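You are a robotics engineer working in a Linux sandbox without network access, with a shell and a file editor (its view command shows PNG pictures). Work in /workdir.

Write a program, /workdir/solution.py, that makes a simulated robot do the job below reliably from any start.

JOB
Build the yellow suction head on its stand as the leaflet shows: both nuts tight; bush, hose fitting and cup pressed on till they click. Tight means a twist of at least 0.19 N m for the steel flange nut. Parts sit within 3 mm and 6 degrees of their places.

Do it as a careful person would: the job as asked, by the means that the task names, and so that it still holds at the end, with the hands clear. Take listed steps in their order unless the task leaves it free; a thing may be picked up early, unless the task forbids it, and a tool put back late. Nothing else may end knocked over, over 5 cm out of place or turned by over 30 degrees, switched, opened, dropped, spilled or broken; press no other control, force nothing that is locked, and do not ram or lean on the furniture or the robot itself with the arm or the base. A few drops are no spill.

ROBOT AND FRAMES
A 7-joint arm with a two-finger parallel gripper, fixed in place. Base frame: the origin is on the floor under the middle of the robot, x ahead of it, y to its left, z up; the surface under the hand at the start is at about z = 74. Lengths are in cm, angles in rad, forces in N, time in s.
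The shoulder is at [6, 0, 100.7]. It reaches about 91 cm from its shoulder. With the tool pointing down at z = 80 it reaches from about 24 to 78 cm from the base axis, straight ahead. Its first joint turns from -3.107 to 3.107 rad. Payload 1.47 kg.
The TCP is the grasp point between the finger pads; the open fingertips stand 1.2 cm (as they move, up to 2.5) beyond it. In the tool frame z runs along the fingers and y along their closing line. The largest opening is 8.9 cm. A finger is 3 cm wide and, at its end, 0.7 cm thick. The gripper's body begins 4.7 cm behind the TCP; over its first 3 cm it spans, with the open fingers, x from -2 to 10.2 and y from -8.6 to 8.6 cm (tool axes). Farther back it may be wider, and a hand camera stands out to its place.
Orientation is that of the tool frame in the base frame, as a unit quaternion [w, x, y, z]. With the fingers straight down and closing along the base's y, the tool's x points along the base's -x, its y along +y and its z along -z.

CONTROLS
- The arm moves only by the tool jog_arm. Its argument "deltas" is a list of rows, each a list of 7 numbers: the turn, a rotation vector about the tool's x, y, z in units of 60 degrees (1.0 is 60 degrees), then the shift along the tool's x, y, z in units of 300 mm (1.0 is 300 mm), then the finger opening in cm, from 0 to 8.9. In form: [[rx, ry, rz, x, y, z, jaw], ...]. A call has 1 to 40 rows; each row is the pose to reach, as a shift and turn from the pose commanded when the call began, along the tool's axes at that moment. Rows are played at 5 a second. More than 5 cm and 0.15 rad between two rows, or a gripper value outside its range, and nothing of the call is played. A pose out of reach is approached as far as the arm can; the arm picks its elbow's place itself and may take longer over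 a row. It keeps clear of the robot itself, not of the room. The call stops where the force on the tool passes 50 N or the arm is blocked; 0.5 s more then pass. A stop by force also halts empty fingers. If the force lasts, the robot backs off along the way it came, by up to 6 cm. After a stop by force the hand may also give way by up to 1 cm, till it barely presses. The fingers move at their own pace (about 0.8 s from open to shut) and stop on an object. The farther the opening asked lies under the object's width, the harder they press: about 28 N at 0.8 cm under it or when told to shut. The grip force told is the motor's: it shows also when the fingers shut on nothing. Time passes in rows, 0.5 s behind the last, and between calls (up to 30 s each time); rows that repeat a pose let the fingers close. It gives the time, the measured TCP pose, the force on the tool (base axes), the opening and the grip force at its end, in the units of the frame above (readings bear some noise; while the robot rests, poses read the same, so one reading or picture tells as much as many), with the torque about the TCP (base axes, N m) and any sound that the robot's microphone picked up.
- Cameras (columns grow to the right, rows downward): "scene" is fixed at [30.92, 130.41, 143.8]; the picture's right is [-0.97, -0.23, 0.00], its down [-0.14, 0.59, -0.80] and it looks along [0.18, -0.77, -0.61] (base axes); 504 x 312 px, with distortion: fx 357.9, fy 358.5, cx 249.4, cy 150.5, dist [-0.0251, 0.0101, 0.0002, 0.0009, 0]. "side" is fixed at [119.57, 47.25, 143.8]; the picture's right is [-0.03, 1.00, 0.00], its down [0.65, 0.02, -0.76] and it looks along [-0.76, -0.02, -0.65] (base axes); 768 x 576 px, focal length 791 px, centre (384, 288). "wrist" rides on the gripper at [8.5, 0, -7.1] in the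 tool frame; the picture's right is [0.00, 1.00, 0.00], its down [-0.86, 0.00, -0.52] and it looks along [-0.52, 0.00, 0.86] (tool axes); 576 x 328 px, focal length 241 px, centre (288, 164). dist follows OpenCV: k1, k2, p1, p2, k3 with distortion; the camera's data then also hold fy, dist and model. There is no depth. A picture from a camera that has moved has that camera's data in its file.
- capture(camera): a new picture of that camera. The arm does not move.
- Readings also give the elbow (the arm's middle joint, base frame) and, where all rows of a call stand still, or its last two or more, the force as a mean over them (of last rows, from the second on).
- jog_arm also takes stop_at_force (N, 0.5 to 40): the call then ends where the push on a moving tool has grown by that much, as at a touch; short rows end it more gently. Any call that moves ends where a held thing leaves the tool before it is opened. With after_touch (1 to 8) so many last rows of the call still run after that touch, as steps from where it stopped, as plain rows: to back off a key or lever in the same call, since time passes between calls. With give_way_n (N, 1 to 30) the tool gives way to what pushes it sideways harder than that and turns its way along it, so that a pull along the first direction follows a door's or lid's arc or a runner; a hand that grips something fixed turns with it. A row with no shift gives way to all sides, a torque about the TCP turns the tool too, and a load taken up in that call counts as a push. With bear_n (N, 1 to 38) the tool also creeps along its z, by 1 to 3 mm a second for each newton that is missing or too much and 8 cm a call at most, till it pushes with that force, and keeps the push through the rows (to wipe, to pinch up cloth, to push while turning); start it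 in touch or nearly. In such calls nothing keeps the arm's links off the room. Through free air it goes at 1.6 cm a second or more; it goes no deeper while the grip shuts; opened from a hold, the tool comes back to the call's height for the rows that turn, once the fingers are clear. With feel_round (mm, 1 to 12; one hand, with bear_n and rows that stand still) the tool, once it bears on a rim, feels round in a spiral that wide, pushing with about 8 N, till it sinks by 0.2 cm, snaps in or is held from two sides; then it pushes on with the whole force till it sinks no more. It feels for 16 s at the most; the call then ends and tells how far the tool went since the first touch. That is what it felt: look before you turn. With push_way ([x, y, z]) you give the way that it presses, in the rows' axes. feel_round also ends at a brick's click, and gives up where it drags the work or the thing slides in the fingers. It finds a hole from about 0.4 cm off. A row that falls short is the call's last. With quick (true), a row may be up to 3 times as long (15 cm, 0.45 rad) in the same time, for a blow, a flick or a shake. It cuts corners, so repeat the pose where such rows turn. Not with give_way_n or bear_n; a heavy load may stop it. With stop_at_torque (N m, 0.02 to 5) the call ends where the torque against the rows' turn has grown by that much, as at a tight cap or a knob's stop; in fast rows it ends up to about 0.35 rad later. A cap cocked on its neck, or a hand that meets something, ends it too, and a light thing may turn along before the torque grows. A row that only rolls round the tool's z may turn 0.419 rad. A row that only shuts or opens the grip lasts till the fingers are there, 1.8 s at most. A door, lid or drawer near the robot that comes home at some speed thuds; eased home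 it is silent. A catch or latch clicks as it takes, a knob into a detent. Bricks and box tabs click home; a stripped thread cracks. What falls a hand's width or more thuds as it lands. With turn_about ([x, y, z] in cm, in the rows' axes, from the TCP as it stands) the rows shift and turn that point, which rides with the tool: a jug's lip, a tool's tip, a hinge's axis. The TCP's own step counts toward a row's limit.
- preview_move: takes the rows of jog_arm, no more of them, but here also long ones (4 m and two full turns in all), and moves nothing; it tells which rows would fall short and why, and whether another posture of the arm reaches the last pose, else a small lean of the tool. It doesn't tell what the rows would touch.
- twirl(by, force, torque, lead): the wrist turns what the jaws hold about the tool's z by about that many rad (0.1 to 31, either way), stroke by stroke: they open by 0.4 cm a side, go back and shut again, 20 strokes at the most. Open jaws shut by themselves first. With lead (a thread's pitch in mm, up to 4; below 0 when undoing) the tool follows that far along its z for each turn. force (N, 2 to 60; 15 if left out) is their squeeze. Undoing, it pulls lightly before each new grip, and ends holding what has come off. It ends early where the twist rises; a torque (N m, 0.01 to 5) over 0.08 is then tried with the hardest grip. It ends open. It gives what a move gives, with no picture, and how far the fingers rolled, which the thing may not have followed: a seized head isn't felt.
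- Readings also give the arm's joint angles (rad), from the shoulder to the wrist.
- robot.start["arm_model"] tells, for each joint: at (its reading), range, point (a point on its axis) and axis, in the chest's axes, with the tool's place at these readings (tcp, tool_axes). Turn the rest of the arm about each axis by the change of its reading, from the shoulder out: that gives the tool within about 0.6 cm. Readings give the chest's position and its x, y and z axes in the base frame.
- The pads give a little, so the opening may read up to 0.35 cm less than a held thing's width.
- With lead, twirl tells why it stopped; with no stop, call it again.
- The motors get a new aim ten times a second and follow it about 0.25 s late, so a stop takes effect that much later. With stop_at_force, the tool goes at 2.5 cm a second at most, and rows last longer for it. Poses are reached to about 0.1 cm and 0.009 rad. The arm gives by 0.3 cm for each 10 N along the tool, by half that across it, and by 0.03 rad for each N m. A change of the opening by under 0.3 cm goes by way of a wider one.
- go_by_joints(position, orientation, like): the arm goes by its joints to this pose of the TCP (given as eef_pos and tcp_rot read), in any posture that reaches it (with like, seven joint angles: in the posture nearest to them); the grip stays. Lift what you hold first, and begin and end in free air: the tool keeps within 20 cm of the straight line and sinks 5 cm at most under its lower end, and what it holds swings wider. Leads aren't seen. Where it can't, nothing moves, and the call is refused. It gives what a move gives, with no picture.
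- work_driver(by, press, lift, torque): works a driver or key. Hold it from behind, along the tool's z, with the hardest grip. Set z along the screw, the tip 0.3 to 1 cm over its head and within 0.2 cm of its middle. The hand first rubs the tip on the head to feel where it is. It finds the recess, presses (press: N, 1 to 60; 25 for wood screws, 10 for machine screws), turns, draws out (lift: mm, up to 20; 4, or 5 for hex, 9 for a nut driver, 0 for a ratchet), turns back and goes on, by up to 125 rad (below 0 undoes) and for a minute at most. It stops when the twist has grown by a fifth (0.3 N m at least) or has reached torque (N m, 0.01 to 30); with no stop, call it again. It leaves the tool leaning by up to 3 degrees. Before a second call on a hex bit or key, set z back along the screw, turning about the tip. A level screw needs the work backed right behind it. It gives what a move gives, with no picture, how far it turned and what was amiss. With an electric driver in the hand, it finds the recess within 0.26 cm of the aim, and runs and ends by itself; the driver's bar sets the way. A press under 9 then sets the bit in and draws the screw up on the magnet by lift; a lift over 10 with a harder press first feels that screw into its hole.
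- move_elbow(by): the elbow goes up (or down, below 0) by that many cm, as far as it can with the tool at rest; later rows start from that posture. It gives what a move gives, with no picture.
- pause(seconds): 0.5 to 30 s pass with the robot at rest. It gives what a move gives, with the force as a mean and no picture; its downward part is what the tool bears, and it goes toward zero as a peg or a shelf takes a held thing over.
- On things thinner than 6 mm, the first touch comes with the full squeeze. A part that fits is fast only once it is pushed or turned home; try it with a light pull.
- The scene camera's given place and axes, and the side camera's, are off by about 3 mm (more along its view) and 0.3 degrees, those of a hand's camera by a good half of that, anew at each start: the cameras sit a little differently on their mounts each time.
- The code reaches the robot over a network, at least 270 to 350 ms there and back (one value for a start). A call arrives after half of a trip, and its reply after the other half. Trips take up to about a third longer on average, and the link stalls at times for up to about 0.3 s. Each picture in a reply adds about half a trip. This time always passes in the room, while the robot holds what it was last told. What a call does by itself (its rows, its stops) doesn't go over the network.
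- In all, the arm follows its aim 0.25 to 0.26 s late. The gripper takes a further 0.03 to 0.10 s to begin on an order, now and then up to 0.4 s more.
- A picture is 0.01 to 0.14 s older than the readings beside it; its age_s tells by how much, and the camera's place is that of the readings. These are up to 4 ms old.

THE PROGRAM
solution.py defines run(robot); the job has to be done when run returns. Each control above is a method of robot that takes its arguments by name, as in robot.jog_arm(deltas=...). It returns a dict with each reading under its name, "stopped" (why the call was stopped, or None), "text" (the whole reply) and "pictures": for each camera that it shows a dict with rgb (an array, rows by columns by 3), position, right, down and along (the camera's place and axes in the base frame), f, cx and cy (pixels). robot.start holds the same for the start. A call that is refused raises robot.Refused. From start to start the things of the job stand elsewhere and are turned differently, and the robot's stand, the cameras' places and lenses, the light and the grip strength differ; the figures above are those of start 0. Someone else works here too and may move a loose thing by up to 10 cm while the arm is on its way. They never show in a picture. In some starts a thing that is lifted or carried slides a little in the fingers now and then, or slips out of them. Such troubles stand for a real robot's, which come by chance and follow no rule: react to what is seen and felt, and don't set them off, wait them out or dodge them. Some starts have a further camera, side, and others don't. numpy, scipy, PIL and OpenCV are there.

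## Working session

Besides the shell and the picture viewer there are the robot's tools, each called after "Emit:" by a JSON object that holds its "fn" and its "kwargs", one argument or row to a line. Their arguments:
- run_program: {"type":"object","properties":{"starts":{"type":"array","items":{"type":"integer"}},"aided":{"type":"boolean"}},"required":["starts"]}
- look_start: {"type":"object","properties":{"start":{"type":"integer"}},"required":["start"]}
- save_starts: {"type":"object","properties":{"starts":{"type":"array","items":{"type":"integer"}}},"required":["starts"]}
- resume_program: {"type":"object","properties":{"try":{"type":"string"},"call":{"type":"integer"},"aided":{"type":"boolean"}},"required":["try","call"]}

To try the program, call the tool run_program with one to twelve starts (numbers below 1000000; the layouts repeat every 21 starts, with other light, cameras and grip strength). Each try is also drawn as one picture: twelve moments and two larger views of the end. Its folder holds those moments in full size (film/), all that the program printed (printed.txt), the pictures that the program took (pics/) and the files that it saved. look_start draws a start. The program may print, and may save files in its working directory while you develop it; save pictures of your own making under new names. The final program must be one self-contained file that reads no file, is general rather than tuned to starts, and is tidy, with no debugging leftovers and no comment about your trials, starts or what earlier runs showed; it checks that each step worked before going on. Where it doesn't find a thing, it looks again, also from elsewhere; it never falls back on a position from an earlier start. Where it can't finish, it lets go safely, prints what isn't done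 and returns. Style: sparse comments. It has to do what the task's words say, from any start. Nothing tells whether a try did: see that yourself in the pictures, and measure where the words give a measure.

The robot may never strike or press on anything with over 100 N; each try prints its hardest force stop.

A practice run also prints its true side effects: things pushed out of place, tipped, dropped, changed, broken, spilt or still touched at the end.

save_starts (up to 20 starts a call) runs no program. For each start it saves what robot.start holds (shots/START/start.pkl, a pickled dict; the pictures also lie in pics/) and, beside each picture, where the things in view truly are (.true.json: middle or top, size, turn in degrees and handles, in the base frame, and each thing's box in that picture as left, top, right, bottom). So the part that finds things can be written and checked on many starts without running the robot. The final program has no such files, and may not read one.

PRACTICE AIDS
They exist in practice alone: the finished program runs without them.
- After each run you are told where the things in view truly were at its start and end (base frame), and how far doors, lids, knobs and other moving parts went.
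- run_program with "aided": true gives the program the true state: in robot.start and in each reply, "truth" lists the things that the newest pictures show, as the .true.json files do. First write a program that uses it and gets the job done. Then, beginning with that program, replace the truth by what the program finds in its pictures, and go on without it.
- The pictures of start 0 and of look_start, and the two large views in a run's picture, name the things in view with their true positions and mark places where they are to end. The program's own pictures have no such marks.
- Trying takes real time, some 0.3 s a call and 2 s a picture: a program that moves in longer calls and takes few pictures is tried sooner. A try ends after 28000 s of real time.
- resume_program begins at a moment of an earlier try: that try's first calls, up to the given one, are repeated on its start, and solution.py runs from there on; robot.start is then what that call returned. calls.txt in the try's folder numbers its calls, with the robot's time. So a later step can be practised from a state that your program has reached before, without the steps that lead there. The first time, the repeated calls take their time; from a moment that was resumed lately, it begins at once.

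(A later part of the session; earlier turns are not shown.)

```bash
cd /workdir && cat src/c_find.py
```

```text
def stepped(bore, *steps):
    z = -sum(height for _, height in steps) / 2
    section = [(bore, z)]
    for radius, height in steps:
        section += [(radius, z), (radius, z + height)]
        z += height
    return section + [(bore, z)]


class Kind:
    """A part: its shape, the tilts at which it rests, and the stretch of its axis that is gripped.

    same: the turns about its axis that leave it the same. across: those at which it can be gripped.
    """

    def __init__(self, name, shape, width, grip, rests=(0,), colour="grey", same=range(0, 360, 15),
                 across=(0,)):
        self.name, self.shape, self.width, self.grip, self.colour = name, shape, width, grip, colour
        self.rests, self.same, self.across = np.radians(rests), np.radians(same), np.radians(across)
        self.flat = isinstance(shape, Plate)


# The stand's frame: origin on the board under the flange's middle, x the way the head points.
STUDS = ((0.0, -2.5), (0.0, 2.5))
FITTING_HOLE, BUSH_HOLE = (6.8, 0.0), (11.5, 0.0)
TABLE, BASE_TOP, FLANGE_TOP, DISC_TOP, ARM_TOP, STUD_TOP = -0.8, 1.2, 5.0, 5.8, 6.8, 7.8
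TABLE_EDGE = -13.6
HOLDERS = ((18.8, 1.8, 1.2, 2.2), (24.8, 1.8, 1.1, 1.2))

STUD_HOLES = [(*xy, 0.32) for xy in STUDS]
DISC = Kind("flange disc", Plate([(0, 0, 3.39)], 0.78, STUD_HOLES, 0.15),
            6.8, (-0.8, 0), same=(0, 180), across=range(5, 360, 10))
ARM = Kind("suction arm", Plate([(0, 0, 3.7), (*BUSH_HOLE, 1.6)], 0.95,
                                STUD_HOLES + [(*FITTING_HOLE, 0.41), (*BUSH_HOLE, 0.71)]),
           7.4, (-1.0, 0), same=(0,), across=(0, -8, 8, 172, 180, 188))
NUT = Kind("flange nut", Turned(stepped(0.3, (0.75, 0.5), (1.17, 0.9))),
           2.35, (-0.2, 0.7), (0, 52, 90, 180))
FITTING = Kind("hose fitting", Turned(stepped(0, (0.39, 0.9), (0.8, 1.6), (0.69, 0.4))[:-1]
                                      + [(0.3, 1.45), (0.3, 0.3), (0, 0.3)]),
               1.6, (-0.55, 1.05), (0, 90, 180), "blue")
BUSH = Kind("guide bush", Turned(stepped(0.42, (0.68, 0.9), (1.1, 1.1))),
            2.25, (-0.1, 1.0), (0, 65, 90, 180), "brass")
STEM = Kind("cup stem", Hexed(stepped(0, (0.39, 2.1), (0.78, 1.4), (0.28, 0.75))),
            1.72, (0, 1.4), (0, 79, 90))
CUP = Kind("suction cup", Turned([(0.3, -1.1), (0.78, -1.1), (0.78, -0.2), (1.08, 0.05), (0.7, 0.3),
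                                  (1.24, 1.08), (0.3, 0.2)]), 2.5, (0.4, 1.4), (0, 78, 180))

BASE = Plate(oblong(-4.97, 13.97, -4.77, 4.77, 0.1), 1.1)
BOARD = Plate(oblong(-16.2, 27.8, -12.2, 7.8, 1.4), 0.7, spacing=0.8)
FLANGE = Turned(stepped(0, (3.57, 0.9)), 0.15)
STUD = Turned(stepped(0, (0.3, 2.8)))
STAND = ([(BASE, (0, 0, 1.15)), (FLANGE, (0, 0, 4.5)), (BOARD, (0, 0, -0.05))]
         + [(STUD, (*xy, 6.4)) for xy in STUDS]
         + [(Turned(stepped(0.45, (r, h))), (x, y, h / 2)) for x, y, r, h in HOLDERS])
WORK_AREA = (-19.0, 40.0, -13.4, 22.0)


def block(x0, x1, y0, y1, top, foot=-9.0):
    return [(x0 + x1) / 2, (y0 + y1) / 2, (x1 - x0) / 2, (y1 - y0) / 2, 0, foot, top]


def post(x, y, radius, top, foot=-9.0):
    return [x, y, 0, 0, radius, foot, top]


SURFACES = [block(-80, 90, TABLE_EDGE, 90, TABLE), block(-16.2, 27.8, -12.2, 7.8, 0),
            block(29.3, 75, -12.2, 7.8, 0), block(-5, 14, -4.8, 4.8, BASE_TOP),
            post(0, 0, 3.6, FLANGE_TOP, 4.0)]
RAILS = [block(-13.4, -11, 1.6, 2.4, 0.8), block(-14.2, -10.2, -8.4, -7.6, 0.8)]
LEAFLET = [block(-60, -18, -11.5 + 0.575 * (top - 0.6), 11, top) for top in np.arange(0, 23, 2.0)]
NEIGHBOURS = [block(-14, 14, 19.3, 70, 6.6), block(-30, 40, 36, 90, 14),
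              block(13, 23, 18.4, 30, 0.9), block(31, 37.5, -12, 7, 1.6), block(37.5, 75, -12, 7, 5)]
OBSTACLES = ([post(0, 0, 2.5, 4.0)] + [post(*xy, 0.3, STUD_TOP, 4.0) for xy in STUDS]
             + [post(*holder) for holder in HOLDERS] + RAILS + LEAFLET + NEIGHBOURS)


def distances(solids, points):
    """From each point to each solid; below zero inside."""
    x, y, half_x, half_y, radius, foot, top = np.array(solids, np.float32).T
    points = np.asarray(points, np.float32)
    dx, dy = abs(points[..., :1] - x) - half_x, abs(points[..., 1:2] - y) - half_y
    flat = np.sqrt(np.maximum(dx, 0) ** 2 + np.maximum(dy, 0) ** 2)
    flat += np.minimum(np.maximum(dx, dy), 0) - radius
    tall = np.maximum(foot - points[..., 2:], points[..., 2:] - top)
    outside = np.sqrt(np.maximum(flat, 0) ** 2 + np.maximum(tall, 0) ** 2)
    return outside + np.minimum(np.maximum(flat, tall), 0)


def distance_to(solids, points):
    return distances(solids, points).min(-1)


class Part:
    """Where a thing is, and how well the pictures bear that out."""

    def __init__(self, kind, axes, origin, merit=0.0):
        self.kind, self.axes, self.origin, self.merit = kind, axes, np.array(origin, float), merit
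        self.shape, self.axis = kind.shape, axes[:, 2]
        self.tilt = between(self.axis, UP)
        self.body = self.shape, self.axes, self.origin


def likeliest(parts):
    return max(parts, key=lambda part: part.merit, default=None)


class Bench:
    """The stand's frame and all that stands around it."""

    def __init__(self, yaw, origin):
        self.yaw, self.axes, self.origin = yaw, yawed(yaw), np.array(origin, float)
        self.parts = []

    def world(self, *local):
        return self.origin + self.axes @ local

    def local(self, points):
        return (points - self.origin) @ self.axes

    def shifted(self, x):
        return Bench(self.yaw + x[3], self.origin + x[:3])

    def bodies(self):
        return [(shape, self.axes, self.world(*at)) for shape, at in STAND]

    def posts_of(self, part):
        at, axes = self.local(part.origin), self.axes.T @ part.axes
        if part.kind is DISC:
            return [post(*at[:2], 3.4, at[2], at[2] - 0.8)]
        if part.kind is ARM:
            return [post(*(at + axes[:, 0] * 11.5 * s)[:2], 3.7 - 2.1 * s, at[2], at[2] - 1.0)
                    for s in np.linspace(0, 1, 9)]
        shape = part.shape
        low, high = at[2] - shape.drop(part.axis), at[2] + shape.drop(-part.axis)
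        return [post(*(at + axes[:, 2] * z)[:2], shape.radius, high, low)
                for z in (0.6 * shape.low, 0.6 * shape.high)]

    def surfaces(self):
        return SURFACES + [p for part in self.parts if part.kind.flat for p in self.posts_of(part)]

    def solids(self, but=()):
        return SURFACES + OBSTACLES + [p for part in self.parts if part not in but
                                       for p in self.posts_of(part)]

    def gap_under(self, part):
        points = self.local(part.shape.skin @ part.axes.T + part.origin)
        return float(distance_to(self.surfaces() + RAILS, points).min())

    def plausible(self, part):
        """Near 1 for a part that rests on something, less for one that floats or is sunk in."""
        at = self.local(part.origin)
        if part.kind in (STEM, FITTING) and any(apart(at, holder) < 0.5 for holder in HOLDERS):
            return 1.0
        off = max(abs(self.gap_under(part)) - 0.15, 0)
        return (1 if part.tilt < 0.25 else 0.93) / (1 + (off / 0.4) ** 2)

    def grounded(self, part):
        """The part at the height of what it rests on, if that is about where it shows."""
        gap = self.gap_under(part)
        return Part(part.kind, part.axes, part.origin - (abs(gap) < 0.22) * gap * UP, part.merit)

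    def near(self, point, within=2.0):
        return [part for part in self.parts if np.linalg.norm(part.origin - point) < within]

    def in_sight(self, eye, point, but=()):
        ray = point + np.arange(1.5, 16, 0.7)[:, None] * unit(eye - point)
        solids = [s for s in self.solids(but) if s[4] != 0.3]
        return distance_to(solids, self.local(ray)).min() > 0.45

    def seeing(self, views, point, but=(), most=6):
        around = point + np.array([[0.6, 0.6, 0], [-0.6, 0.6, 0], [0.6, -0.6, 0], [-0.6, -0.6, 0]])
        good = [v for v in views if v.shows(around).all() and self.in_sight(v.eye, point, but)]
        return sorted(good, key=lambda v: np.linalg.norm(v.eye - point))[:most]


def plan_grid(x0, x1, y0, y1, z, step):
    x, y = np.meshgrid(np.arange(x0, x1, step), np.arange(y0, y1, step))
    return np.dstack([x, y, np.full(x.shape, z)])


def level_bodies(bodies, x):
    """The bodies, shifted by x[:3] and turned by x[3] about the first one's origin."""
    spin, pivot = yawed(x[3]), bodies[0][2]
    return [(shape, spin @ axes, pivot + x[:3] + spin @ (origin - pivot))
            for shape, axes, origin in bodies]


def find_stand(view, board_z):
    """Looks for the stand's dark base with the round flange on it."""
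    step = 0.25
    grid = plan_grid(view.eye[0] - 50, view.eye[0] + 50, view.eye[1] - 50, view.eye[1] + 50,
                     board_z + 1, step)
    grey = np.log(view.read(view.rgb, view.project(grid)).mean(2) + 25)
    grey = np.where(view.shows(grid), grey, np.median(grey[view.shows(grid)])).astype(np.float32)
    patch = plan_grid(-13, 13.1, -13, 13.1, 0, step)
    guesses = []
    for yaw in degrees_range(0, 180, 4):
        x, y = abs(patch @ yawed(yaw)).transpose(2, 0, 1)[:2]
        inner = (x < 9.5) & (y < 4.8)
        outer = (x < 11) & (y < 6.3) & ~inner
        inner &= (x > 8) | (y > 3.3)
        kernel = outer / outer.sum() - inner / inner.sum()
        contrast = cv2.filter2D(grey, -1, kernel.astype(np.float32))
        for _ in range(3):
            _, best, _, cell = cv2.minMaxLoc(contrast)
            guesses.append((best, yaw, grid[cell[1], cell[0]]))
            cv2.circle(contrast, cell, 25, 0, -1)
    tried, found = [], []
    for _, yaw, middle in sorted(guesses, key=lambda g: -g[0]):
        if len(tried) < 6 and all(apart(middle, other) > 5 for other in tried):
            tried.append(middle)
            for way in (yaw, yaw + np.pi):
                guess = Bench(way, middle - yawed(way) @ [4.5, 0, 1])
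                bench = guess.shifted(refine([view], lambda x: guess.shifted(x).bodies()[:3],
                                             np.zeros(4), [1, 1, 0.5, 0.05], (6, 4, 3, 2, 1.5)))
                bodies = bench.bodies()
                stand, board = support([view], bodies[:2]), support([view], bodies[2:3])
                found.append((min(stand, board + 0.1), bench))
    merit, bench = max(found, key=lambda f: f[0])
    return bench if merit > 0.33 and view.shows(bench.world(4.5, 0, 1)) else None


def calibrate(views, bench, mount):
    """Fits the stand, the flat parts and the camera's mount to all pictures at once."""
    groups = [bench.bodies()] + [[part.body] for part in bench.parts]

    def build(x):
        return [body for k, group in enumerate(groups) for body in level_bodies(group, x[4 * k:])]

    spread = [0.4, 0.4, 0.4, 0.02] * len(groups) + [0.2, 0.2, 0.4, 0.004, 0.004, 0.004]
    reaches = (3, 2, 1.5, 1.5) if bench.parts else (6, 5, 4, 3, 3, 2, 1.5)
    x = refine(views, build, np.r_[np.zeros(4 * len(groups)), mount], spread, reaches, True)
    fitted = bench.shifted(x)
    fitted.parts = [Part(part.kind, *body[1:], part.merit)
                    for part, body in zip(bench.parts, build(x)[len(STAND):])]
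    return fitted, x[-6:]


def fit_plate(views, part, reaches=(4, 3, 2, 1.5, 1.5), rise=0.1, lean=0.004):
    def build(x):
        return [(part.shape, part.axes @ turn(x[3:]), part.origin + x[:3])]

    body = build(refine(views, build, np.zeros(6), [0.5, 0.5, rise, lean, lean, 0.15], reaches))[0]
    return Part(part.kind, *body[1:], support(views, [body]))


def sweep(view, body, shifts):
    """The edge support of a body at each of many shifts, and its outline's length."""
    _, pixels, normals, lengths = view.trace(*body)
    moved = view.project(body[2] + shifts) - view.project(body[2])
    values = view.read(view.soft_edges, pixels + moved[:, None]).reshape(len(shifts), -1)
    return values @ (doubled(normals) * lengths[:, None]).ravel(), lengths.sum()


def find_plate(views, bench, kind):
    """Searches the work area for the disc or the arm, lying flat."""
    step, found, plate = 0.25, [], kind.shape
    heights = (1.8, 1.0, 0.2) if kind is ARM else (0.8, 0.0, 1.8)
    yaws = degrees_range(0, 360, 3) if kind is ARM else [0.0]
    for height in heights:
        grid = plan_grid(*WORK_AREA, height, step)
        points = grid @ bench.axes.T + bench.origin
        shown = np.array([v.shows(points) for v in views])
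        plans = sum(v.read(v.rgb, v.project(points)) * s[..., None] for v, s in zip(views, shown))
        plan = plans / np.maximum(shown.sum(0), 1)[..., None]
        plan = cv2.GaussianBlur(plan.astype(np.float32), (0, 0), 0.8)
        gx, gy = (cv2.Scharr(plan, -1, *d, scale=1 / 32) for d in ((1, 0), (0, 1)))
        xx, yy, xy = (gx ** 2).mean(2), (gy ** 2).mean(2), (gx * gy).mean(2)
        edges = np.dstack([xx - yy, 2 * xy]) / (xx + yy + 5.0 ** 2)[..., None]
        guesses = []
        for yaw in yaws:
            cells = np.round(plate.rim @ yawed(yaw).T / step).astype(int)
            half = abs(cells).max()
            mask = np.zeros((2 * half + 1, 2 * half + 1, 2), np.float32)
            tangents = plate.along @ yawed(yaw).T
            mask[cells[:, 1] + half, cells[:, 0] + half] = -doubled(tangents[:, :2])
            score = sum(cv2.filter2D(edges[..., k], -1, mask[..., k], borderType=0) for k in (0, 1))
            score[np.hypot(grid[..., 0], grid[..., 1]) < 6] = 0
            _, best, _, cell = cv2.minMaxLoc(score)
            guesses.append((best, yaw, points[cell[1], cell[0]]))
        _, yaw, at = max(guesses, key=lambda g: g[0])
        near = bench.seeing(views, at, bench.parts)
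        if not near:
            continue
        part = fit_plate(near, Part(kind, yawed(bench.yaw + yaw), at), rise=0.3)
        if part.merit < 0.55:
            leaning = [Part(kind, part.axes @ turn(lean * way), part.origin)
                       for way in np.eye(3)[:2] for lean in (-0.2, -0.1, 0.1, 0.2)]
            part = likeliest([part] + [fit_plate(near, p, rise=0.4, lean=0.05) for p in leaning])
        if kind is DISC:
            turns = [Part(DISC, part.axes @ yawed(a), part.origin) for a in degrees_range(0, 180, 3)]
            part = fit_plate(near, max(turns, key=lambda p: support(near, [p.body])), (2, 1.5, 1.5))
        found.append(part)
    best = likeliest(found)
    return best if best and best.merit > 0.4 else None


def colours_at(views, part):
    """The shares of brass, blue, dark and overexposed pixels on a part."""
    low = min(part.kind.grip[0], 0)
    high = part.shape.high if part.kind is FITTING else min(part.kind.grip[1], part.shape.high)
    cloud = np.vstack([ring(0.6 * part.shape.radius, z, 0.3)[0] for z in np.linspace(low, high, 5)])
    samples = [[1, 1, 1, 0]]
    for view in views:
        at = view.project(cloud @ part.axes.T + part.origin)
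        pixels = view.read(view.rgb, at)[view.read(view.free, at) > 0]
        samples.append(np.c_[pixels / view.white, pixels[:, :2].min(1) > 240])
    red, _, blue, glare = np.vstack(samples).T
    return (np.mean((blue < 0.33 * red) & (red > 0.25)), np.mean(blue > 1.5 * red + 0.08),
            np.mean(np.maximum(red, blue) < 0.33), np.mean(glare))


def rate(views, part):
    """How well the pictures bear a small part out."""
    brass, blue, dark, glare = colours_at(views, part)
    fits = {"brass": brass > 0.25 - 0.22 * glare,
            "blue": blue > 0.04 or (dark > 0.5 and part.tilt > 1),
            "grey": brass < 0.3 and blue < 0.08}[part.kind.colour]
    length = np.mean([v.trace(*part.body)[3].sum() * np.linalg.norm(v.eye - part.origin) / v.f
                      for v in views])
    return support(views, [part.body]) * (length / 15) ** 0.3 * (1 if fits else 0.4)


def fit_part(views, part, reaches=(3, 2, 1.5, 1.5), rise=0.15, lean=0.1):
    def build(x):
        return [(part.shape, part.axes @ turn(x[3:]), part.origin + x[:3])]

    spin = 0.1 if part.kind is STEM else 0.001
    body = build(refine(views, build, np.zeros(6), [0.3, 0.3, rise, lean, lean, spin], reaches))[0]
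    fitted = Part(part.kind, *body[1:])
    fitted.merit = rate(views, fitted)
    return fitted


def at_rest(part):
    """The part at the resting tilt that it is nearest to, if it is near one."""
    rest = min(part.kind.rests, key=lambda tilt: abs(tilt - part.tilt))
    if abs(rest - part.tilt) > (0.04 if part.kind.flat else 0.15 if np.sin(rest) < 0.1 else 0.07):
        return part
    level = turn(unit(swing(UP, part.axis)) * (rest - part.tilt))
    return Part(part.kind, level @ part.axes, part.origin, part.merit)


def fit_again(views, part):
    if part.kind.flat:
        return at_rest(fit_plate(views, part, (3, 2, 1.5, 1.5), lean=0.03))
    part = at_rest(fit_part(views, part))
    return at_rest(fit_part(views, part, (2, 1.5), lean=0.005))


def fit_held(view, part, tool):
    """Follows a part that may have slid, swung or rolled between the pads.

    A small part's shift along the line of sight doesn't show. What shows is taken for a slide
    downward if it is much, and for a level shift if it is little.
    """
    kind, closing = part.kind, tool[:, 1]
    pivot = part.origin + np.mean(kind.grip) * part.axis
    across = unit(np.cross(closing, pivot - view.eye))
    sight = np.cross(closing, across)

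    def build(x):
        lean = turn(closing * x[2] + np.cross(closing, part.axis) * x[3])
        middle = pivot + x[0] * across + x[1] * sight + x[5] * closing
        return [(part.shape, lean @ part.axes @ yawed(x[4]), middle + lean @ (part.origin - pivot))]

    def worth(x):
        return support([view], build(x)) - abs(x) @ [0.1, 0.1, 0.3, 0.3, 0, 0.1]

    sideways = {CUP: (0, -0.26, 0.26), STEM: (0, -0.13, 0.13)}.get(kind, (0,))
    spread = ([0.1, 0.15, 0.05, 0.01, 0.02, 0.06] if kind.flat
              else [0.1, 1e-3, 0.05, 0.05 if kind is CUP else 1e-3, 1e-3, 0.06])
    tips = np.arange(-4, 5) * 0.06 if kind.flat else np.arange(-2, 3) * 0.15
    x = max((refine([view], build, [far, 0, tip, side, spin, 0], spread, (5, 3, 2, 1.5, 1.5))
             for far, tip, side, spin in product((0, -0.25, 0.25, -0.55, 0.55), tips, sideways,
                                                 part.shape.spins[::2])), key=worth)
    if kind is DISC:
        x = max((refine([view], build, [*each[:4], spin, aside], spread)
                 for each in (x, x * [0, 0, 1, 0, 0, 0]) for spin in np.arange(-0.18, 0.19, 0.03)
                 for aside in (-0.08, 0, 0.08)), key=worth)
    merit = support([view], build(x))
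    if not kind.flat:
        share = across[2] ** 2 + 0.05 if abs(x[0]) > 0.14 else -sight[2] ** 2 - 0.05
        x[1], x[4] = x[0] * sight[2] * across[2] / share, 0
    return Part(kind, *build(x)[0][1:], merit)


def follow(views, bench):
    """The stand is loose and may have been nudged."""
    def build(x):
        return bench.shifted(x).bodies()[:2]

    fits = [refine(views, build, [x, y, 0, 0], [0.15, 0.15, 0.002, 0.02], (4, 3, 2, 1.5, 1.5))
            for x in (0, -0.35, 0.35) for y in (0, -0.35, 0.35)]
    best = max(fits, key=lambda x: support(views, build(x)) - 0.05 * np.linalg.norm(x))
    return best * (np.linalg.norm(best * [1, 1, 0, 8]) > 0.12)


def recognise(views, bench, spot, kinds, span=1.2):
    """The best pose of each kind of part resting near a spot, best first."""
    at, surfaces = bench.local(spot), bench.surfaces()
    blocking = surfaces + OBSTACLES
    feet = np.vstack([plan_grid(at[0] - span, at[0] + span, at[1] - span, at[1] + span, top, 0.15)
                      .reshape(-1, 3) for top in sorted({round(s[6], 2) for s in surfaces})])
    feet = feet[(distance_to(surfaces, feet - 0.1 * UP) < 0.2)
                & (distance_to(blocking, feet + 0.6 * UP) > 0.3)]
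    shifts = feet @ bench.axes.T + bench.origin - spot
    found = []
    for kind in kinds:
        guesses = [(9.0, Part(kind, yawed(spin), bench.world(x, y, h - kind.grip[0])))
                   for x, y, _, h in HOLDERS for spin in kind.shape.spins[::2]
                   if kind in (STEM, FITTING) and apart(at, (x, y)) < 2 * span]
        for tilt in kind.rests if len(feet) else ():
            scores = []
            yaws = degrees_range(0, 360, 8 if kind is STEM else 15)
            for yaw in yaws if np.sin(tilt) > 0.1 else kind.shape.spins:
                axes = tilted(yaw, tilt)
                origin = spot + shifts.mean(0) + kind.shape.drop(axes[:, 2]) * UP
                around = shifts - shifts.mean(0)
                sums = [sweep(v, (kind.shape, axes, origin), around) for v in views]
                score = sum(s for s, _ in sums) / sum(n for _, n in sums)
                scores.append((score.max(), Part(kind, axes, origin + around[score.argmax()])))
            guesses += sorted(scores, key=lambda g: -g[0])[:2]
        guesses = [g for _, g in sorted(guesses, key=lambda g: -g[0])[:4]]
        if guesses:
            fitted = [fit_part(views, g, (4, 3, 2, 1.5, 1.5)) for g in guesses]
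            for part in fitted:
                part.merit *= bench.plausible(part)
            found.append(likeliest(fitted))
    return sorted(found, key=lambda p: -p.merit)


def likely_spots(views, bench, most=36):
    """Places where the pictures agree on edges that run all ways."""
    step, maps, grids = 0.25, [], []
    for height in (0.0, 0.8, 1.8, ARM_TOP + 0.7):
        grid = plan_grid(*WORK_AREA[:2], WORK_AREA[2] - 0.5, WORK_AREA[3], height, step)
        points = grid @ bench.axes.T + bench.origin
        total, count = 0, 0
        for view in views:
            corners = np.maximum(view.read(view.corners, view.project(points)), 0)
            weight = view.shows(points) / np.linalg.norm(points - view.eye, axis=2) ** 4
            total = total + weight * np.sqrt(corners)
            count = count + weight
        borne = height < FLANGE_TOP or distance_to(bench.surfaces(), grid) < 1.0
        maps.append(borne * total / (count + 3e-7))
        grids.append(points)
    score, level = np.max(maps, axis=0).astype(np.float32), np.argmax(maps, axis=0)
    spots = []
    while len(spots) < most:
        _, best, _, cell = cv2.minMaxLoc(score)
        if best < 0.16:
            break
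        spots.append(grids[level[cell[1], cell[0]]][cell[1], cell[0]])
        cv2.circle(score, cell, 8, 0, -1)
    return spots


def possible_parts(views, bench, kinds):
    """All that might be a small part, the likeliest first."""
    options, spots = [], likely_spots(views, bench)
    if any(part.kind is ARM and bench.local(part.origin)[2] > FLANGE_TOP for part in bench.parts):
        spots += [bench.world(x, y, BASE_TOP + 0.5)
                  for x in (4, 6.2, 8.4, 10.6, 12.8) for y in (-2.2, 0, 2.2)]
    for spot in spots:
        near = bench.seeing(views, spot + 0.5 * UP, most=4)
        if len(near) >= 2:
            options += recognise(near, bench, spot, kinds)
    return sorted((p for p in options if p.merit > 0.17), key=lambda p: -p.merit)


def choose_parts(options, wanted, known):
    """One place for each wanted kind, as far as the options go."""
    wanted, chosen = list(wanted), []
    for part in options:
        if part.kind in wanted and all(np.linalg.norm(part.origin - other.origin) > 1.9
                                       for other in chosen + known):
            wanted.remove(part.kind)
            chosen.append(part)
    return chosen
```

```bash
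cd /workdir && cat src/d_hand.py src/e_plan.py
```

```text
OPEN = 8.9
NEAREST, FARTHEST = 15.0, 63.4  # The wrist's distance from the shoulder.
BODY_BOXES = [((-2.1, 2.8), (-5, 5), (-8, -4.5)), ((-3.7, 3.7), (-5, 5), (-15, -8)),
              ((-5.7, -3.2), (-3.5, 3.5), (-11.6, -7.8)), ((7.4, 10.9), (-1.4, 1.4), (-9.7, -6.3)),
              ((3.5, 7.5), (-0.6, 0.6), (-12.5, -9)), ((-4.5, 4.5), (-4.5, 4.5), (-28, -15))]


def skin(box, spacing):
    points = box_points(box, spacing)
    return points[np.isclose(points[..., None], box).any((1, 2))]


BODY_POINTS = np.vstack([skin(box, 2.5) for box in BODY_BOXES])


def finger_points(opening):
    return np.vstack([skin(box, 0.8 if k % 5 < 2 else 1.6)
                      for k, box in enumerate(finger_boxes(opening))])


class Hand:
    """Moves the tool and keeps the newest readings."""

    def __init__(self, robot):
        self.robot = robot
        model, chest = robot.start["arm_model"], np.array(robot.start["chest position"])
        frame = np.array(robot.start["chest axes"]).T
        self.zero, self.limits = np.array(model["at"]), np.array(model["range"])
        self.pivots = np.array(model["point"]) @ frame.T + chest
        self.hinges = unit(np.array(model["axis"]) @ frame.T)
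        self.home = frame @ model["tcp"] + chest, frame @ np.array(model["tool_axes"]).T
        self.shoulder = self.pivots[1]
        self.offset = np.zeros(3)  # From the arm's readings to the places that the camera gives.
        self.clicks = self.pops = 0
        self.note(robot.start)
        self.jaw = min(OPEN, self.width)

    def note(self, reply):
        self.stopped, self.width = reply["stopped"] or "", reply["width"]
        self.at, self.joints = reply["eef_pos"] + self.offset, np.array(reply["joint angles"])
        self.axes = Rotation.from_quat(np.roll(reply["tcp_rot"], -1)).as_matrix()
        self.listen(reply)

    def listen(self, reply):
        heard = str(reply.get("heard", ""))
        self.clicks += heard.count("snap") + heard.count("click")
        self.pops += heard.count("pop")

    def bearing(self, at):
        return heading(at - self.shoulder)

    def split(self, at, axes):
        """The tool's lean as a rotation vector, and its twist from straight outward."""
        lean = swing(-UP, axes[:, 2])
        return lean, wrap(heading(turn(-lean) @ axes[:, 0]) - self.bearing(at))

    def chain(self, angles):
        axes, shift, hinges, pivots = np.eye(3), np.zeros(3), [], []
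        for spin, hinge, pivot in zip(turn(self.hinges * (angles - self.zero)[:, None]),
                                      self.hinges, self.pivots):
            hinges.append(axes @ hinge)
            pivots.append(axes @ pivot + shift)
            axes, shift = axes @ spin, shift + axes @ (pivot - spin @ pivot)
        return axes @ self.home[0] + shift, axes @ self.home[1], np.array(hinges), np.array(pivots)

    def posture(self, at, axes):
        """Joint angles for a pose with the elbow up, or None."""
        angles = np.array([self.bearing(at), 0.4, 0, 1.8, 0, 0.8, -self.split(at, axes)[1]])
        for k in range(50):
            now, now_axes, hinges, pivots = self.chain(angles)
            error = np.r_[at - now, 30 * turn_of(axes @ now_axes.T)]
            if k > 10 and np.linalg.norm(error) < 0.05:
                return angles
            slopes = np.vstack([np.cross(hinges, now - pivots).T, 30 * hinges.T])
            inverse = slopes.T @ np.linalg.inv(slopes @ slopes.T + 4 * np.eye(6))
            ease = -angles * [0, 0, 0.3, 0, 0.1, 0, 0] * (k < 30)
            step = inverse @ (error - slopes @ ease) + ease
            angles = np.clip(angles + step / max(1, abs(step).max() / 0.3),
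                             self.limits[:, 0] + 0.05, self.limits[:, 1] - 0.05)
        return None

    def wrist(self, at, axes):
        """Roughly where the wrist is, from the shoulder."""
        out = at - 24.7 * axes[:, 2] - self.shoulder
        return out - 7.6 * unit(out - (out @ axes[:, 2]) * axes[:, 2])

    def within(self, at, axes, near=NEAREST, far=FARTHEST):
        """The nearest place at this height that the arm reaches."""
        for _ in range(30):
            wrist = self.wrist(at, axes)
            stretch = np.linalg.norm(wrist)
            if near - 0.05 < stretch < far + 0.05:
                break
            at = at + unit(wrist * [1, 1, 0]) * (np.clip(stretch, near, far) - stretch)
        return at

    def play(self, poses, jaw=None, **options):
        self.jaw = self.jaw if jaw is None else float(np.clip(jaw, 0, OPEN))
        for first in range(0, len(poses), 40):
            origin, frame = (self.at, self.axes) if first == 0 else poses[first - 1]
            rows = [[*(turn_of(frame.T @ axes) / (np.pi / 3)).tolist(),
                     *(frame.T @ (at - origin) / 30).tolist(), self.jaw]
                    for at, axes in poses[first:first + 40]]
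            self.note(self.robot.jog_arm(deltas=rows, **options))
            if self.stopped:
                break

    def line(self, start, end, step, angle=0.11):
        """Poses from start to end; the wrist takes the way round that its joint allows."""
        (lean0, twist0), (lean1, twist1) = self.split(*start), self.split(*end)
        sweep_angle = wrap(self.bearing(end[0]) - self.bearing(start[0])) + twist1 - twist0
        if between(start[1][:, 0], end[1][:, 0]) < 0.2:
            sweep_angle = wrap(sweep_angle)
        count = int(max(np.linalg.norm(end[0] - start[0]) / step,
                        (abs(sweep_angle) + np.linalg.norm(lean1 - lean0)) / angle)) + 1
        yaw = twist0 + self.bearing(start[0])
        return [(start[0] + s * (end[0] - start[0]),
                 turn(lean0 + s * (lean1 - lean0)) @ pointing(yaw + s * sweep_angle))
                for s in np.arange(1, count + 1) / count]

    def move(self, at, axes=None, step=1.0, jaw=None, **options):
        end = np.array(at, float), self.axes if axes is None else axes
        self.play(self.line((self.at, self.axes), end, step), jaw, **options)

    def settle(self, at, axes, within=0.04, tries=4, **options):
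        for _ in range(tries):
            if np.linalg.norm(at - self.at) < within and angle_between(self.axes, axes) < 0.007:
                break
            self.move(self.at + 0.8 * (at - self.at), axes, **options)
            if self.stopped:
                break

    def raise_elbow(self):
        if abs(self.joints[2]) > 0.9:
            self.note(self.robot.move_elbow(by=10))

    def climb(self, height):
        """Goes up, turning as need be to keep the wrist's joints off their ends."""
        for _ in range(14):
            if self.at[2] > height - 1.5 or "force" in self.stopped:
                break
            eased = np.r_[self.joints[:4], np.clip(self.joints, *(self.limits + [0.3, -0.3]).T)[4:]]
            spin = turn_of(self.chain(self.joints)[1].T @ self.chain(eased)[1])
            shift = np.clip(self.within(self.at + 3 * UP, self.axes) - self.at, -3, 3)
            self.play([(self.at + s * shift, self.axes @ turn(s * spin))
                       for s in (0.25, 0.5, 0.75, 1)], stop_at_force=10)

    def roll_to(self, angle):
        """Rolls about the tool's z till the last joint reads so."""
        by = (angle - self.joints[6]) * np.sign(self.hinges[6] @ self.home[1][:, 2])
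        self.play([(self.at, self.axes @ yawed(roll))
                   for roll in np.linspace(0, by, int(abs(by) / 0.14) + 2)[1:]])

    def unwind(self):
        if abs(self.joints[6]) > 2.0:
            self.roll_to(1.5 * np.sign(self.joints[6]))

    def grip(self, jaw, rows=3):
        self.play([(self.at, self.axes)] * rows, jaw)

    def bear(self, force, rows=5, **options):
        """Pushes straight down."""
        self.play([(self.at, self.axes)] * rows, bear_n=force, push_way=(-UP @ self.axes).tolist(),
                  **options)


class Hold:
    """How a part sits in the fingers: its axes and origin in the tool frame."""

    def __init__(self, kind, axes, origin, width, cost=0.0):
        self.kind, self.axes, self.origin = kind, axes, np.array(origin, float)
        self.width, self.cost = width, cost

    def pose(self, axes, origin):
        """The tool's pose that puts the part there."""
        tool = axes @ self.axes.T
        return origin - tool @ self.origin, tool

    def part(self, at, axes):
        return Part(self.kind, axes @ self.axes, at + axes @ self.origin)

    def points(self):
        return self.kind.shape.skin @ self.axes.T + self.origin


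def holds_at(kind, across, pitch):
    """The ways to hold a part with the tool at this angle to it, the firmest first."""
    axes, tip, holds = pointing(across, pitch).T, fingertip(kind.width), []
    stretch = np.linspace(*kind.grip, 21)
    for x in (0, -0.3, 0.3, -0.6, 0.6, -0.9, 0.9) if abs(pitch) > 0.1 else (0, -0.6, 0.6):
        for depth in (0.15, 0.25, 0.35, 0.5, 0.65, 0.8, 1.0):
            origin = [x, 0, tip - depth] - stretch[10] * axes[:, 2]
            touch = origin + stretch[:, None] * axes[:, 2]
            on_pad = (abs(touch[:, 0]) < 1.4) & (touch[:, 2] < tip - 0.05)
            covered = np.mean(on_pad) * np.ptp(stretch)
            if covered > 0.45:
                cost = (2 * max(0, 1.1 - covered) + 2 * max(0, 0.65 - depth)
                        + 0.4 * abs(x) + 0.05 * depth)
                holds.append(Hold(kind, axes, origin, kind.width, cost))
    return sorted(holds, key=lambda hold: hold.cost)


def pinches(kind, frame, tool):
    """Rough holds with the tool's axes so, if the part's outermost spots face each other there."""
    cloud = kind.shape.skin @ frame.T
    cloud = cloud[cloud[:, 2] > cloud[:, 2].min() + 0.3] @ tool
    left, right = (cloud[y > y.max() - 0.05] for y in (-cloud[:, 1], cloud[:, 1]))
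    spans, width = right[:, None] - left, round(np.ptp(cloud[:, 1]), 1)
    skew = np.hypot(spans[..., 0], spans[..., 2]) / width
    if skew.min() > 0.3:
        return []
    middle = (left + spans / 2)[skew < skew.min() + 0.1].mean(0)
    return [Hold(kind, tool.T @ frame, [x, 0, fingertip(width) - depth] - middle, width,
                 4 * skew.min() + 0.4 * abs(x) + 2 * (0.7 - depth))
            for depth in (0.7, 0.4, 0.2) for x in (0, -0.55, 0.55, -1.1, 1.1)]


@cache
def openings(width, flat=False):
    """How far the fingers may open around a part: the cost, the opening and the room they need."""
    shut = finger_points(width)
    return [(extra, width + gap, np.vstack([finger_points(width + gap), shut[shut[:, 2] > 1]]))
            for extra, gap in ((0, 1.2 if flat else 1.6), (0.5, 0.8))]


class Planner:
    """Finds poses and ways that the arm reaches and that keep clear of everything.

    The room under an overhang counts only with beneath.
    """

    def __init__(self, hand, bench, but=(), beneath=False):
        self.hand, self.bench = hand, bench
        self.solids = np.array(bench.solids(but))
        if not beneath:
            self.solids[:, 5] = -9
        self.postures = {}

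    def brush_leaflet(self):
        """From now on the hand may nudge the leaflet's edge, which stands loose."""
        self.solids[self.solids[:, 0] == LEAFLET[0][0], 0] -= 3.0
        return self

    def gaps(self, points, at, axes, within=3.0):
        """For each solid nearby, the least distance of the tool's points from it."""
        cloud = self.bench.local(points @ axes.T + at)
        low, high = cloud.min(0) - within, cloud.max(0) + within
        middle, half = self.solids[:, :2], self.solids[:, 2:4] + self.solids[:, 4:5]
        near = ((middle + half > low[:2]) & (middle - half < high[:2])).all(1)
        near &= self.solids[:, 6] > low[2]
        if not near.any():
            return np.array([within])
        return distances(self.solids[near], cloud[cloud[:, 2] <= max(
            self.solids[near, 6].max() + within, cloud[:, 2].min())]).min(0)

    def effort(self, at, axes):
        """What a pose asks of the arm and the hand's body; infinite where they can't take it."""
        lean, twist = self.hand.split(at, axes)
        stretch = np.linalg.norm(self.hand.wrist(at + 1.5 * UP, axes))
        if not NEAREST < stretch < FARTHEST or abs(twist) > 2.7 or np.linalg.norm(lean) > 1.6:
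            return np.inf
        gap = self.gaps(BODY_POINTS, at, axes).min()
        if gap < 0.7:
            return np.inf
        return (0.5 * lean @ lean + 0.05 * twist ** 2 + 0.4 * max(0, 2 - gap) ** 2
                + 0.05 * max(0, stretch - 61) ** 2 + 0.02 * max(0, 30 - stretch) ** 2)

    def strain(self, at, axes):
        """The same for the arm's joints and links, which takes longer to tell."""
        key = (*np.round(at / 3), *np.round(axes.ravel(), 2))
        if key not in self.postures:
            angles, self.postures[key] = self.hand.posture(at, axes), np.inf
            if angles is not None and abs(angles[6]) < 2.85:
                pivots = self.hand.chain(angles)[3]
                links = np.linspace(pivots[3], pivots[5], 8)
                if distance_to(self.solids, self.bench.local(links)).min() > 8.5:
                    self.postures[key] = 0.3 * angles[4] ** 2 + 1.5 * max(0, 0.3 - angles[5])
        return self.postures[key]

    def squeeze(self, fingers, at, axes):
        """How near the fingers come to things."""
        gaps = self.gaps(fingers, at, axes, 0.7)
        return np.inf if gaps.min() < 0.1 else 2.5 * np.sum(np.maximum(0.6 - gaps, 0) ** 2)

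    def options(self, hold, places):
        """Of the places (axes, origin, extra cost), those within reach, the easiest first."""
        rated = [(self.effort(*hold.pose(axes, origin)) + extra, (axes, origin))
                 for axes, origin, extra in places]
        return sorted((each for each in rated if each[0] < np.inf), key=lambda each: each[0])

    def best(self, hold, options, hands, bound):
        """The best of the places: its cost, the place and the fingers' opening."""
        best = bound, None, None
        for effort, place in options:
            if effort >= best[0]:
                break
            pose = hold.pose(*place)
            for extra, opening, fingers in hands:
                cost = effort + extra + self.squeeze(fingers, *pose)
                if cost < best[0] and cost + self.strain(*pose) < best[0]:
                    best = cost + self.strain(*pose), place, opening
        return best

    def transfer(self, part, places, bound=14.0):
        """The best way to take a part and set it at one of the places, or None."""
        kind, plan = part.kind, None
        hands = openings(kind.width, kind.flat)
        frame = part.axes if kind.flat else tilted(heading(part.axis), part.tilt)
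        starts = [(frame @ yawed(spin), part.origin, 0) for spin in kind.same]
        pitches = np.radians(np.arange(-30, 31, 6) if kind.flat else np.arange(-172.5, 181, 7.5))
        for pitch in sorted(pitches, key=abs):
            for across in kind.across:
                holds = holds_at(kind, across, pitch)
                base = 0.5 * abs(pitch) + 0.3 * (pitch != 0)
                if not holds or base + holds[0].cost >= bound:
                    continue
                takes = self.options(holds[0], starts)
                sets = self.options(holds[0], places) if takes else []
                for hold in holds if sets else ():
                    spent = base + hold.cost
                    take = self.best(hold, takes, hands, bound - spent - sets[0][0])
                    if take[1] is not None:
                        put = self.best(hold, sets, hands, bound - spent - take[0])
                        if put[1] is not None:
                            bound, plan = spent + take[0] + put[0], Plan(hold, *take[1:], *put[1:])
        return plan

    def way_out(self, beneath, hold, at, axes, opening):
        """The least level shift that brings hand and part out from under things, or None."""
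        points = np.vstack([BODY_POINTS, finger_points(opening), hold.points() + 0.25 * UP @ axes])
        back = unit(np.cross(axes[:, 1], UP))
        for way in (back, -back):
            for far in np.arange(0, 8, 0.5):
                if far and beneath.gaps(points, at + far * way, axes).min() < 0.05:
                    break
                if self.gaps(points, at + far * way + 0.2 * UP, axes).min() > 0.1:
                    return (far + 0.5) * way if far else np.zeros(3)
        return None

    def rescue(self, part, places):
        """Like transfer, with any hold that gets a small part out of a tight spot."""
        takes, beneath = [], Planner(self.hand, self.bench, [part], beneath=True)
        for yaw, pitch, roll in product(degrees_range(0, 360, 7.5),
                                        np.radians([0, -10, 10, -20, 20, -35, 35, 48, 58]),
                                        np.radians([0, -7, 7, -15, 15])):
            frame = tilted(yaw if np.sin(part.tilt) < 0.1 else heading(part.axis), part.tilt)
            for hold in pinches(part.kind, frame, pointing(yaw, pitch) @ turn([roll, 0, 0])):
                options = beneath.options(hold, [(frame, part.origin, hold.cost)])
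                cost, place, opening = beneath.best(hold, options, openings(hold.width), np.inf)
                aside = place and self.way_out(beneath, hold, *hold.pose(*place), opening)
                if aside is not None:
                    takes.append((cost + 0.3 * np.linalg.norm(aside), hold, place, opening, aside))
                if place or not options:
                    break
        for _, hold, place, opening, aside in sorted(takes, key=lambda take: take[0])[:12]:
            _, *end = self.best(hold, self.options(hold, places), openings(hold.width), np.inf)
            if end[1]:
                return Plan(hold, place, opening, *end, aside)
        return None

    def view_pose(self, point, yaw, slant, ranges, opening):
        """A clear pose from which the camera sees a point, about so far off the vertical."""
        fingers = finger_points(opening)
        for distance in ranges:
            axes = pointing(yaw, np.radians(31 - slant))
            at = point - axes @ (LENS_AT + distance * LENS_AXES[:, 2])
            reached = self.hand.within(at, axes, 25, 62.5)
            if (apart(at, reached) < 0.3 * distance and self.effort(reached, axes) < np.inf
                    and self.gaps(fingers, reached, axes).min() > 1.5
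                    and self.strain(reached, axes) < 2):
                return reached, axes
        return None

    def upright(self, at, opening):
        """The best axes for the tool to point straight down at this place."""
        hold = Hold(None, np.eye(3), np.zeros(3), opening)
        options = self.options(hold, [(pointing(yaw), at, 0) for yaw in degrees_range(0, 360, 15)])
        place = self.best(hold, options, [(0, opening, finger_points(opening))], np.inf)[1]
        if place is None:
            raise Trouble("no room for the hand")
        return place[0]

    def route(self, at, axes, opening, load=None):
        """Up, over and down, as low as keeps clear."""
        hand = self.hand
        fingers = [finger_points(width)[::2] for width in (hand.width, opening)]
        points = np.vstack([BODY_POINTS, *fingers] + ([load.points()] if load else []))
        both = (hand.at, hand.axes), (at, axes)
        near = min([24.0] + [np.linalg.norm(hand.wrist(*pose)) for pose in both])
        for height in max(at[2], hand.at[2]) + np.arange(0, 31, 2.0):
            ends = [(hand.within(np.r_[p[:2], height], r, near), r) for p, r in both]
            over = [(hand.within(p, r, near), r) for p, r in hand.line(*ends, 2.2)]
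            if all(self.gaps(points, *pose).min() > 1.4 for pose in ends[:1] + over):
                break
        poses = [(hand.at, hand.axes)]
        for pose in ends[:1] + over + [(at, axes)]:
            sinking = pose[0][2] < poses[-1][0][2] - 0.1
            poses += hand.line(poses[-1], pose, 2.0 if sinking else 3.0, 0.13)
        return poses[1:]


class Plan:
    """A hold, where the part is taken and set down, and the fingers' opening at each.

    A rough hold also has aside: from how far to the side the hand comes in.
    """

    def __init__(self, hold, start, open_at_start, end, open_at_end, aside=None):
        self.hold, self.start, self.end, self.rough = hold, start, end, aside is not None
        self.aside = aside if self.rough else np.zeros(3)
        self.open_at_start, self.open_at_end = open_at_start, open_at_end
```

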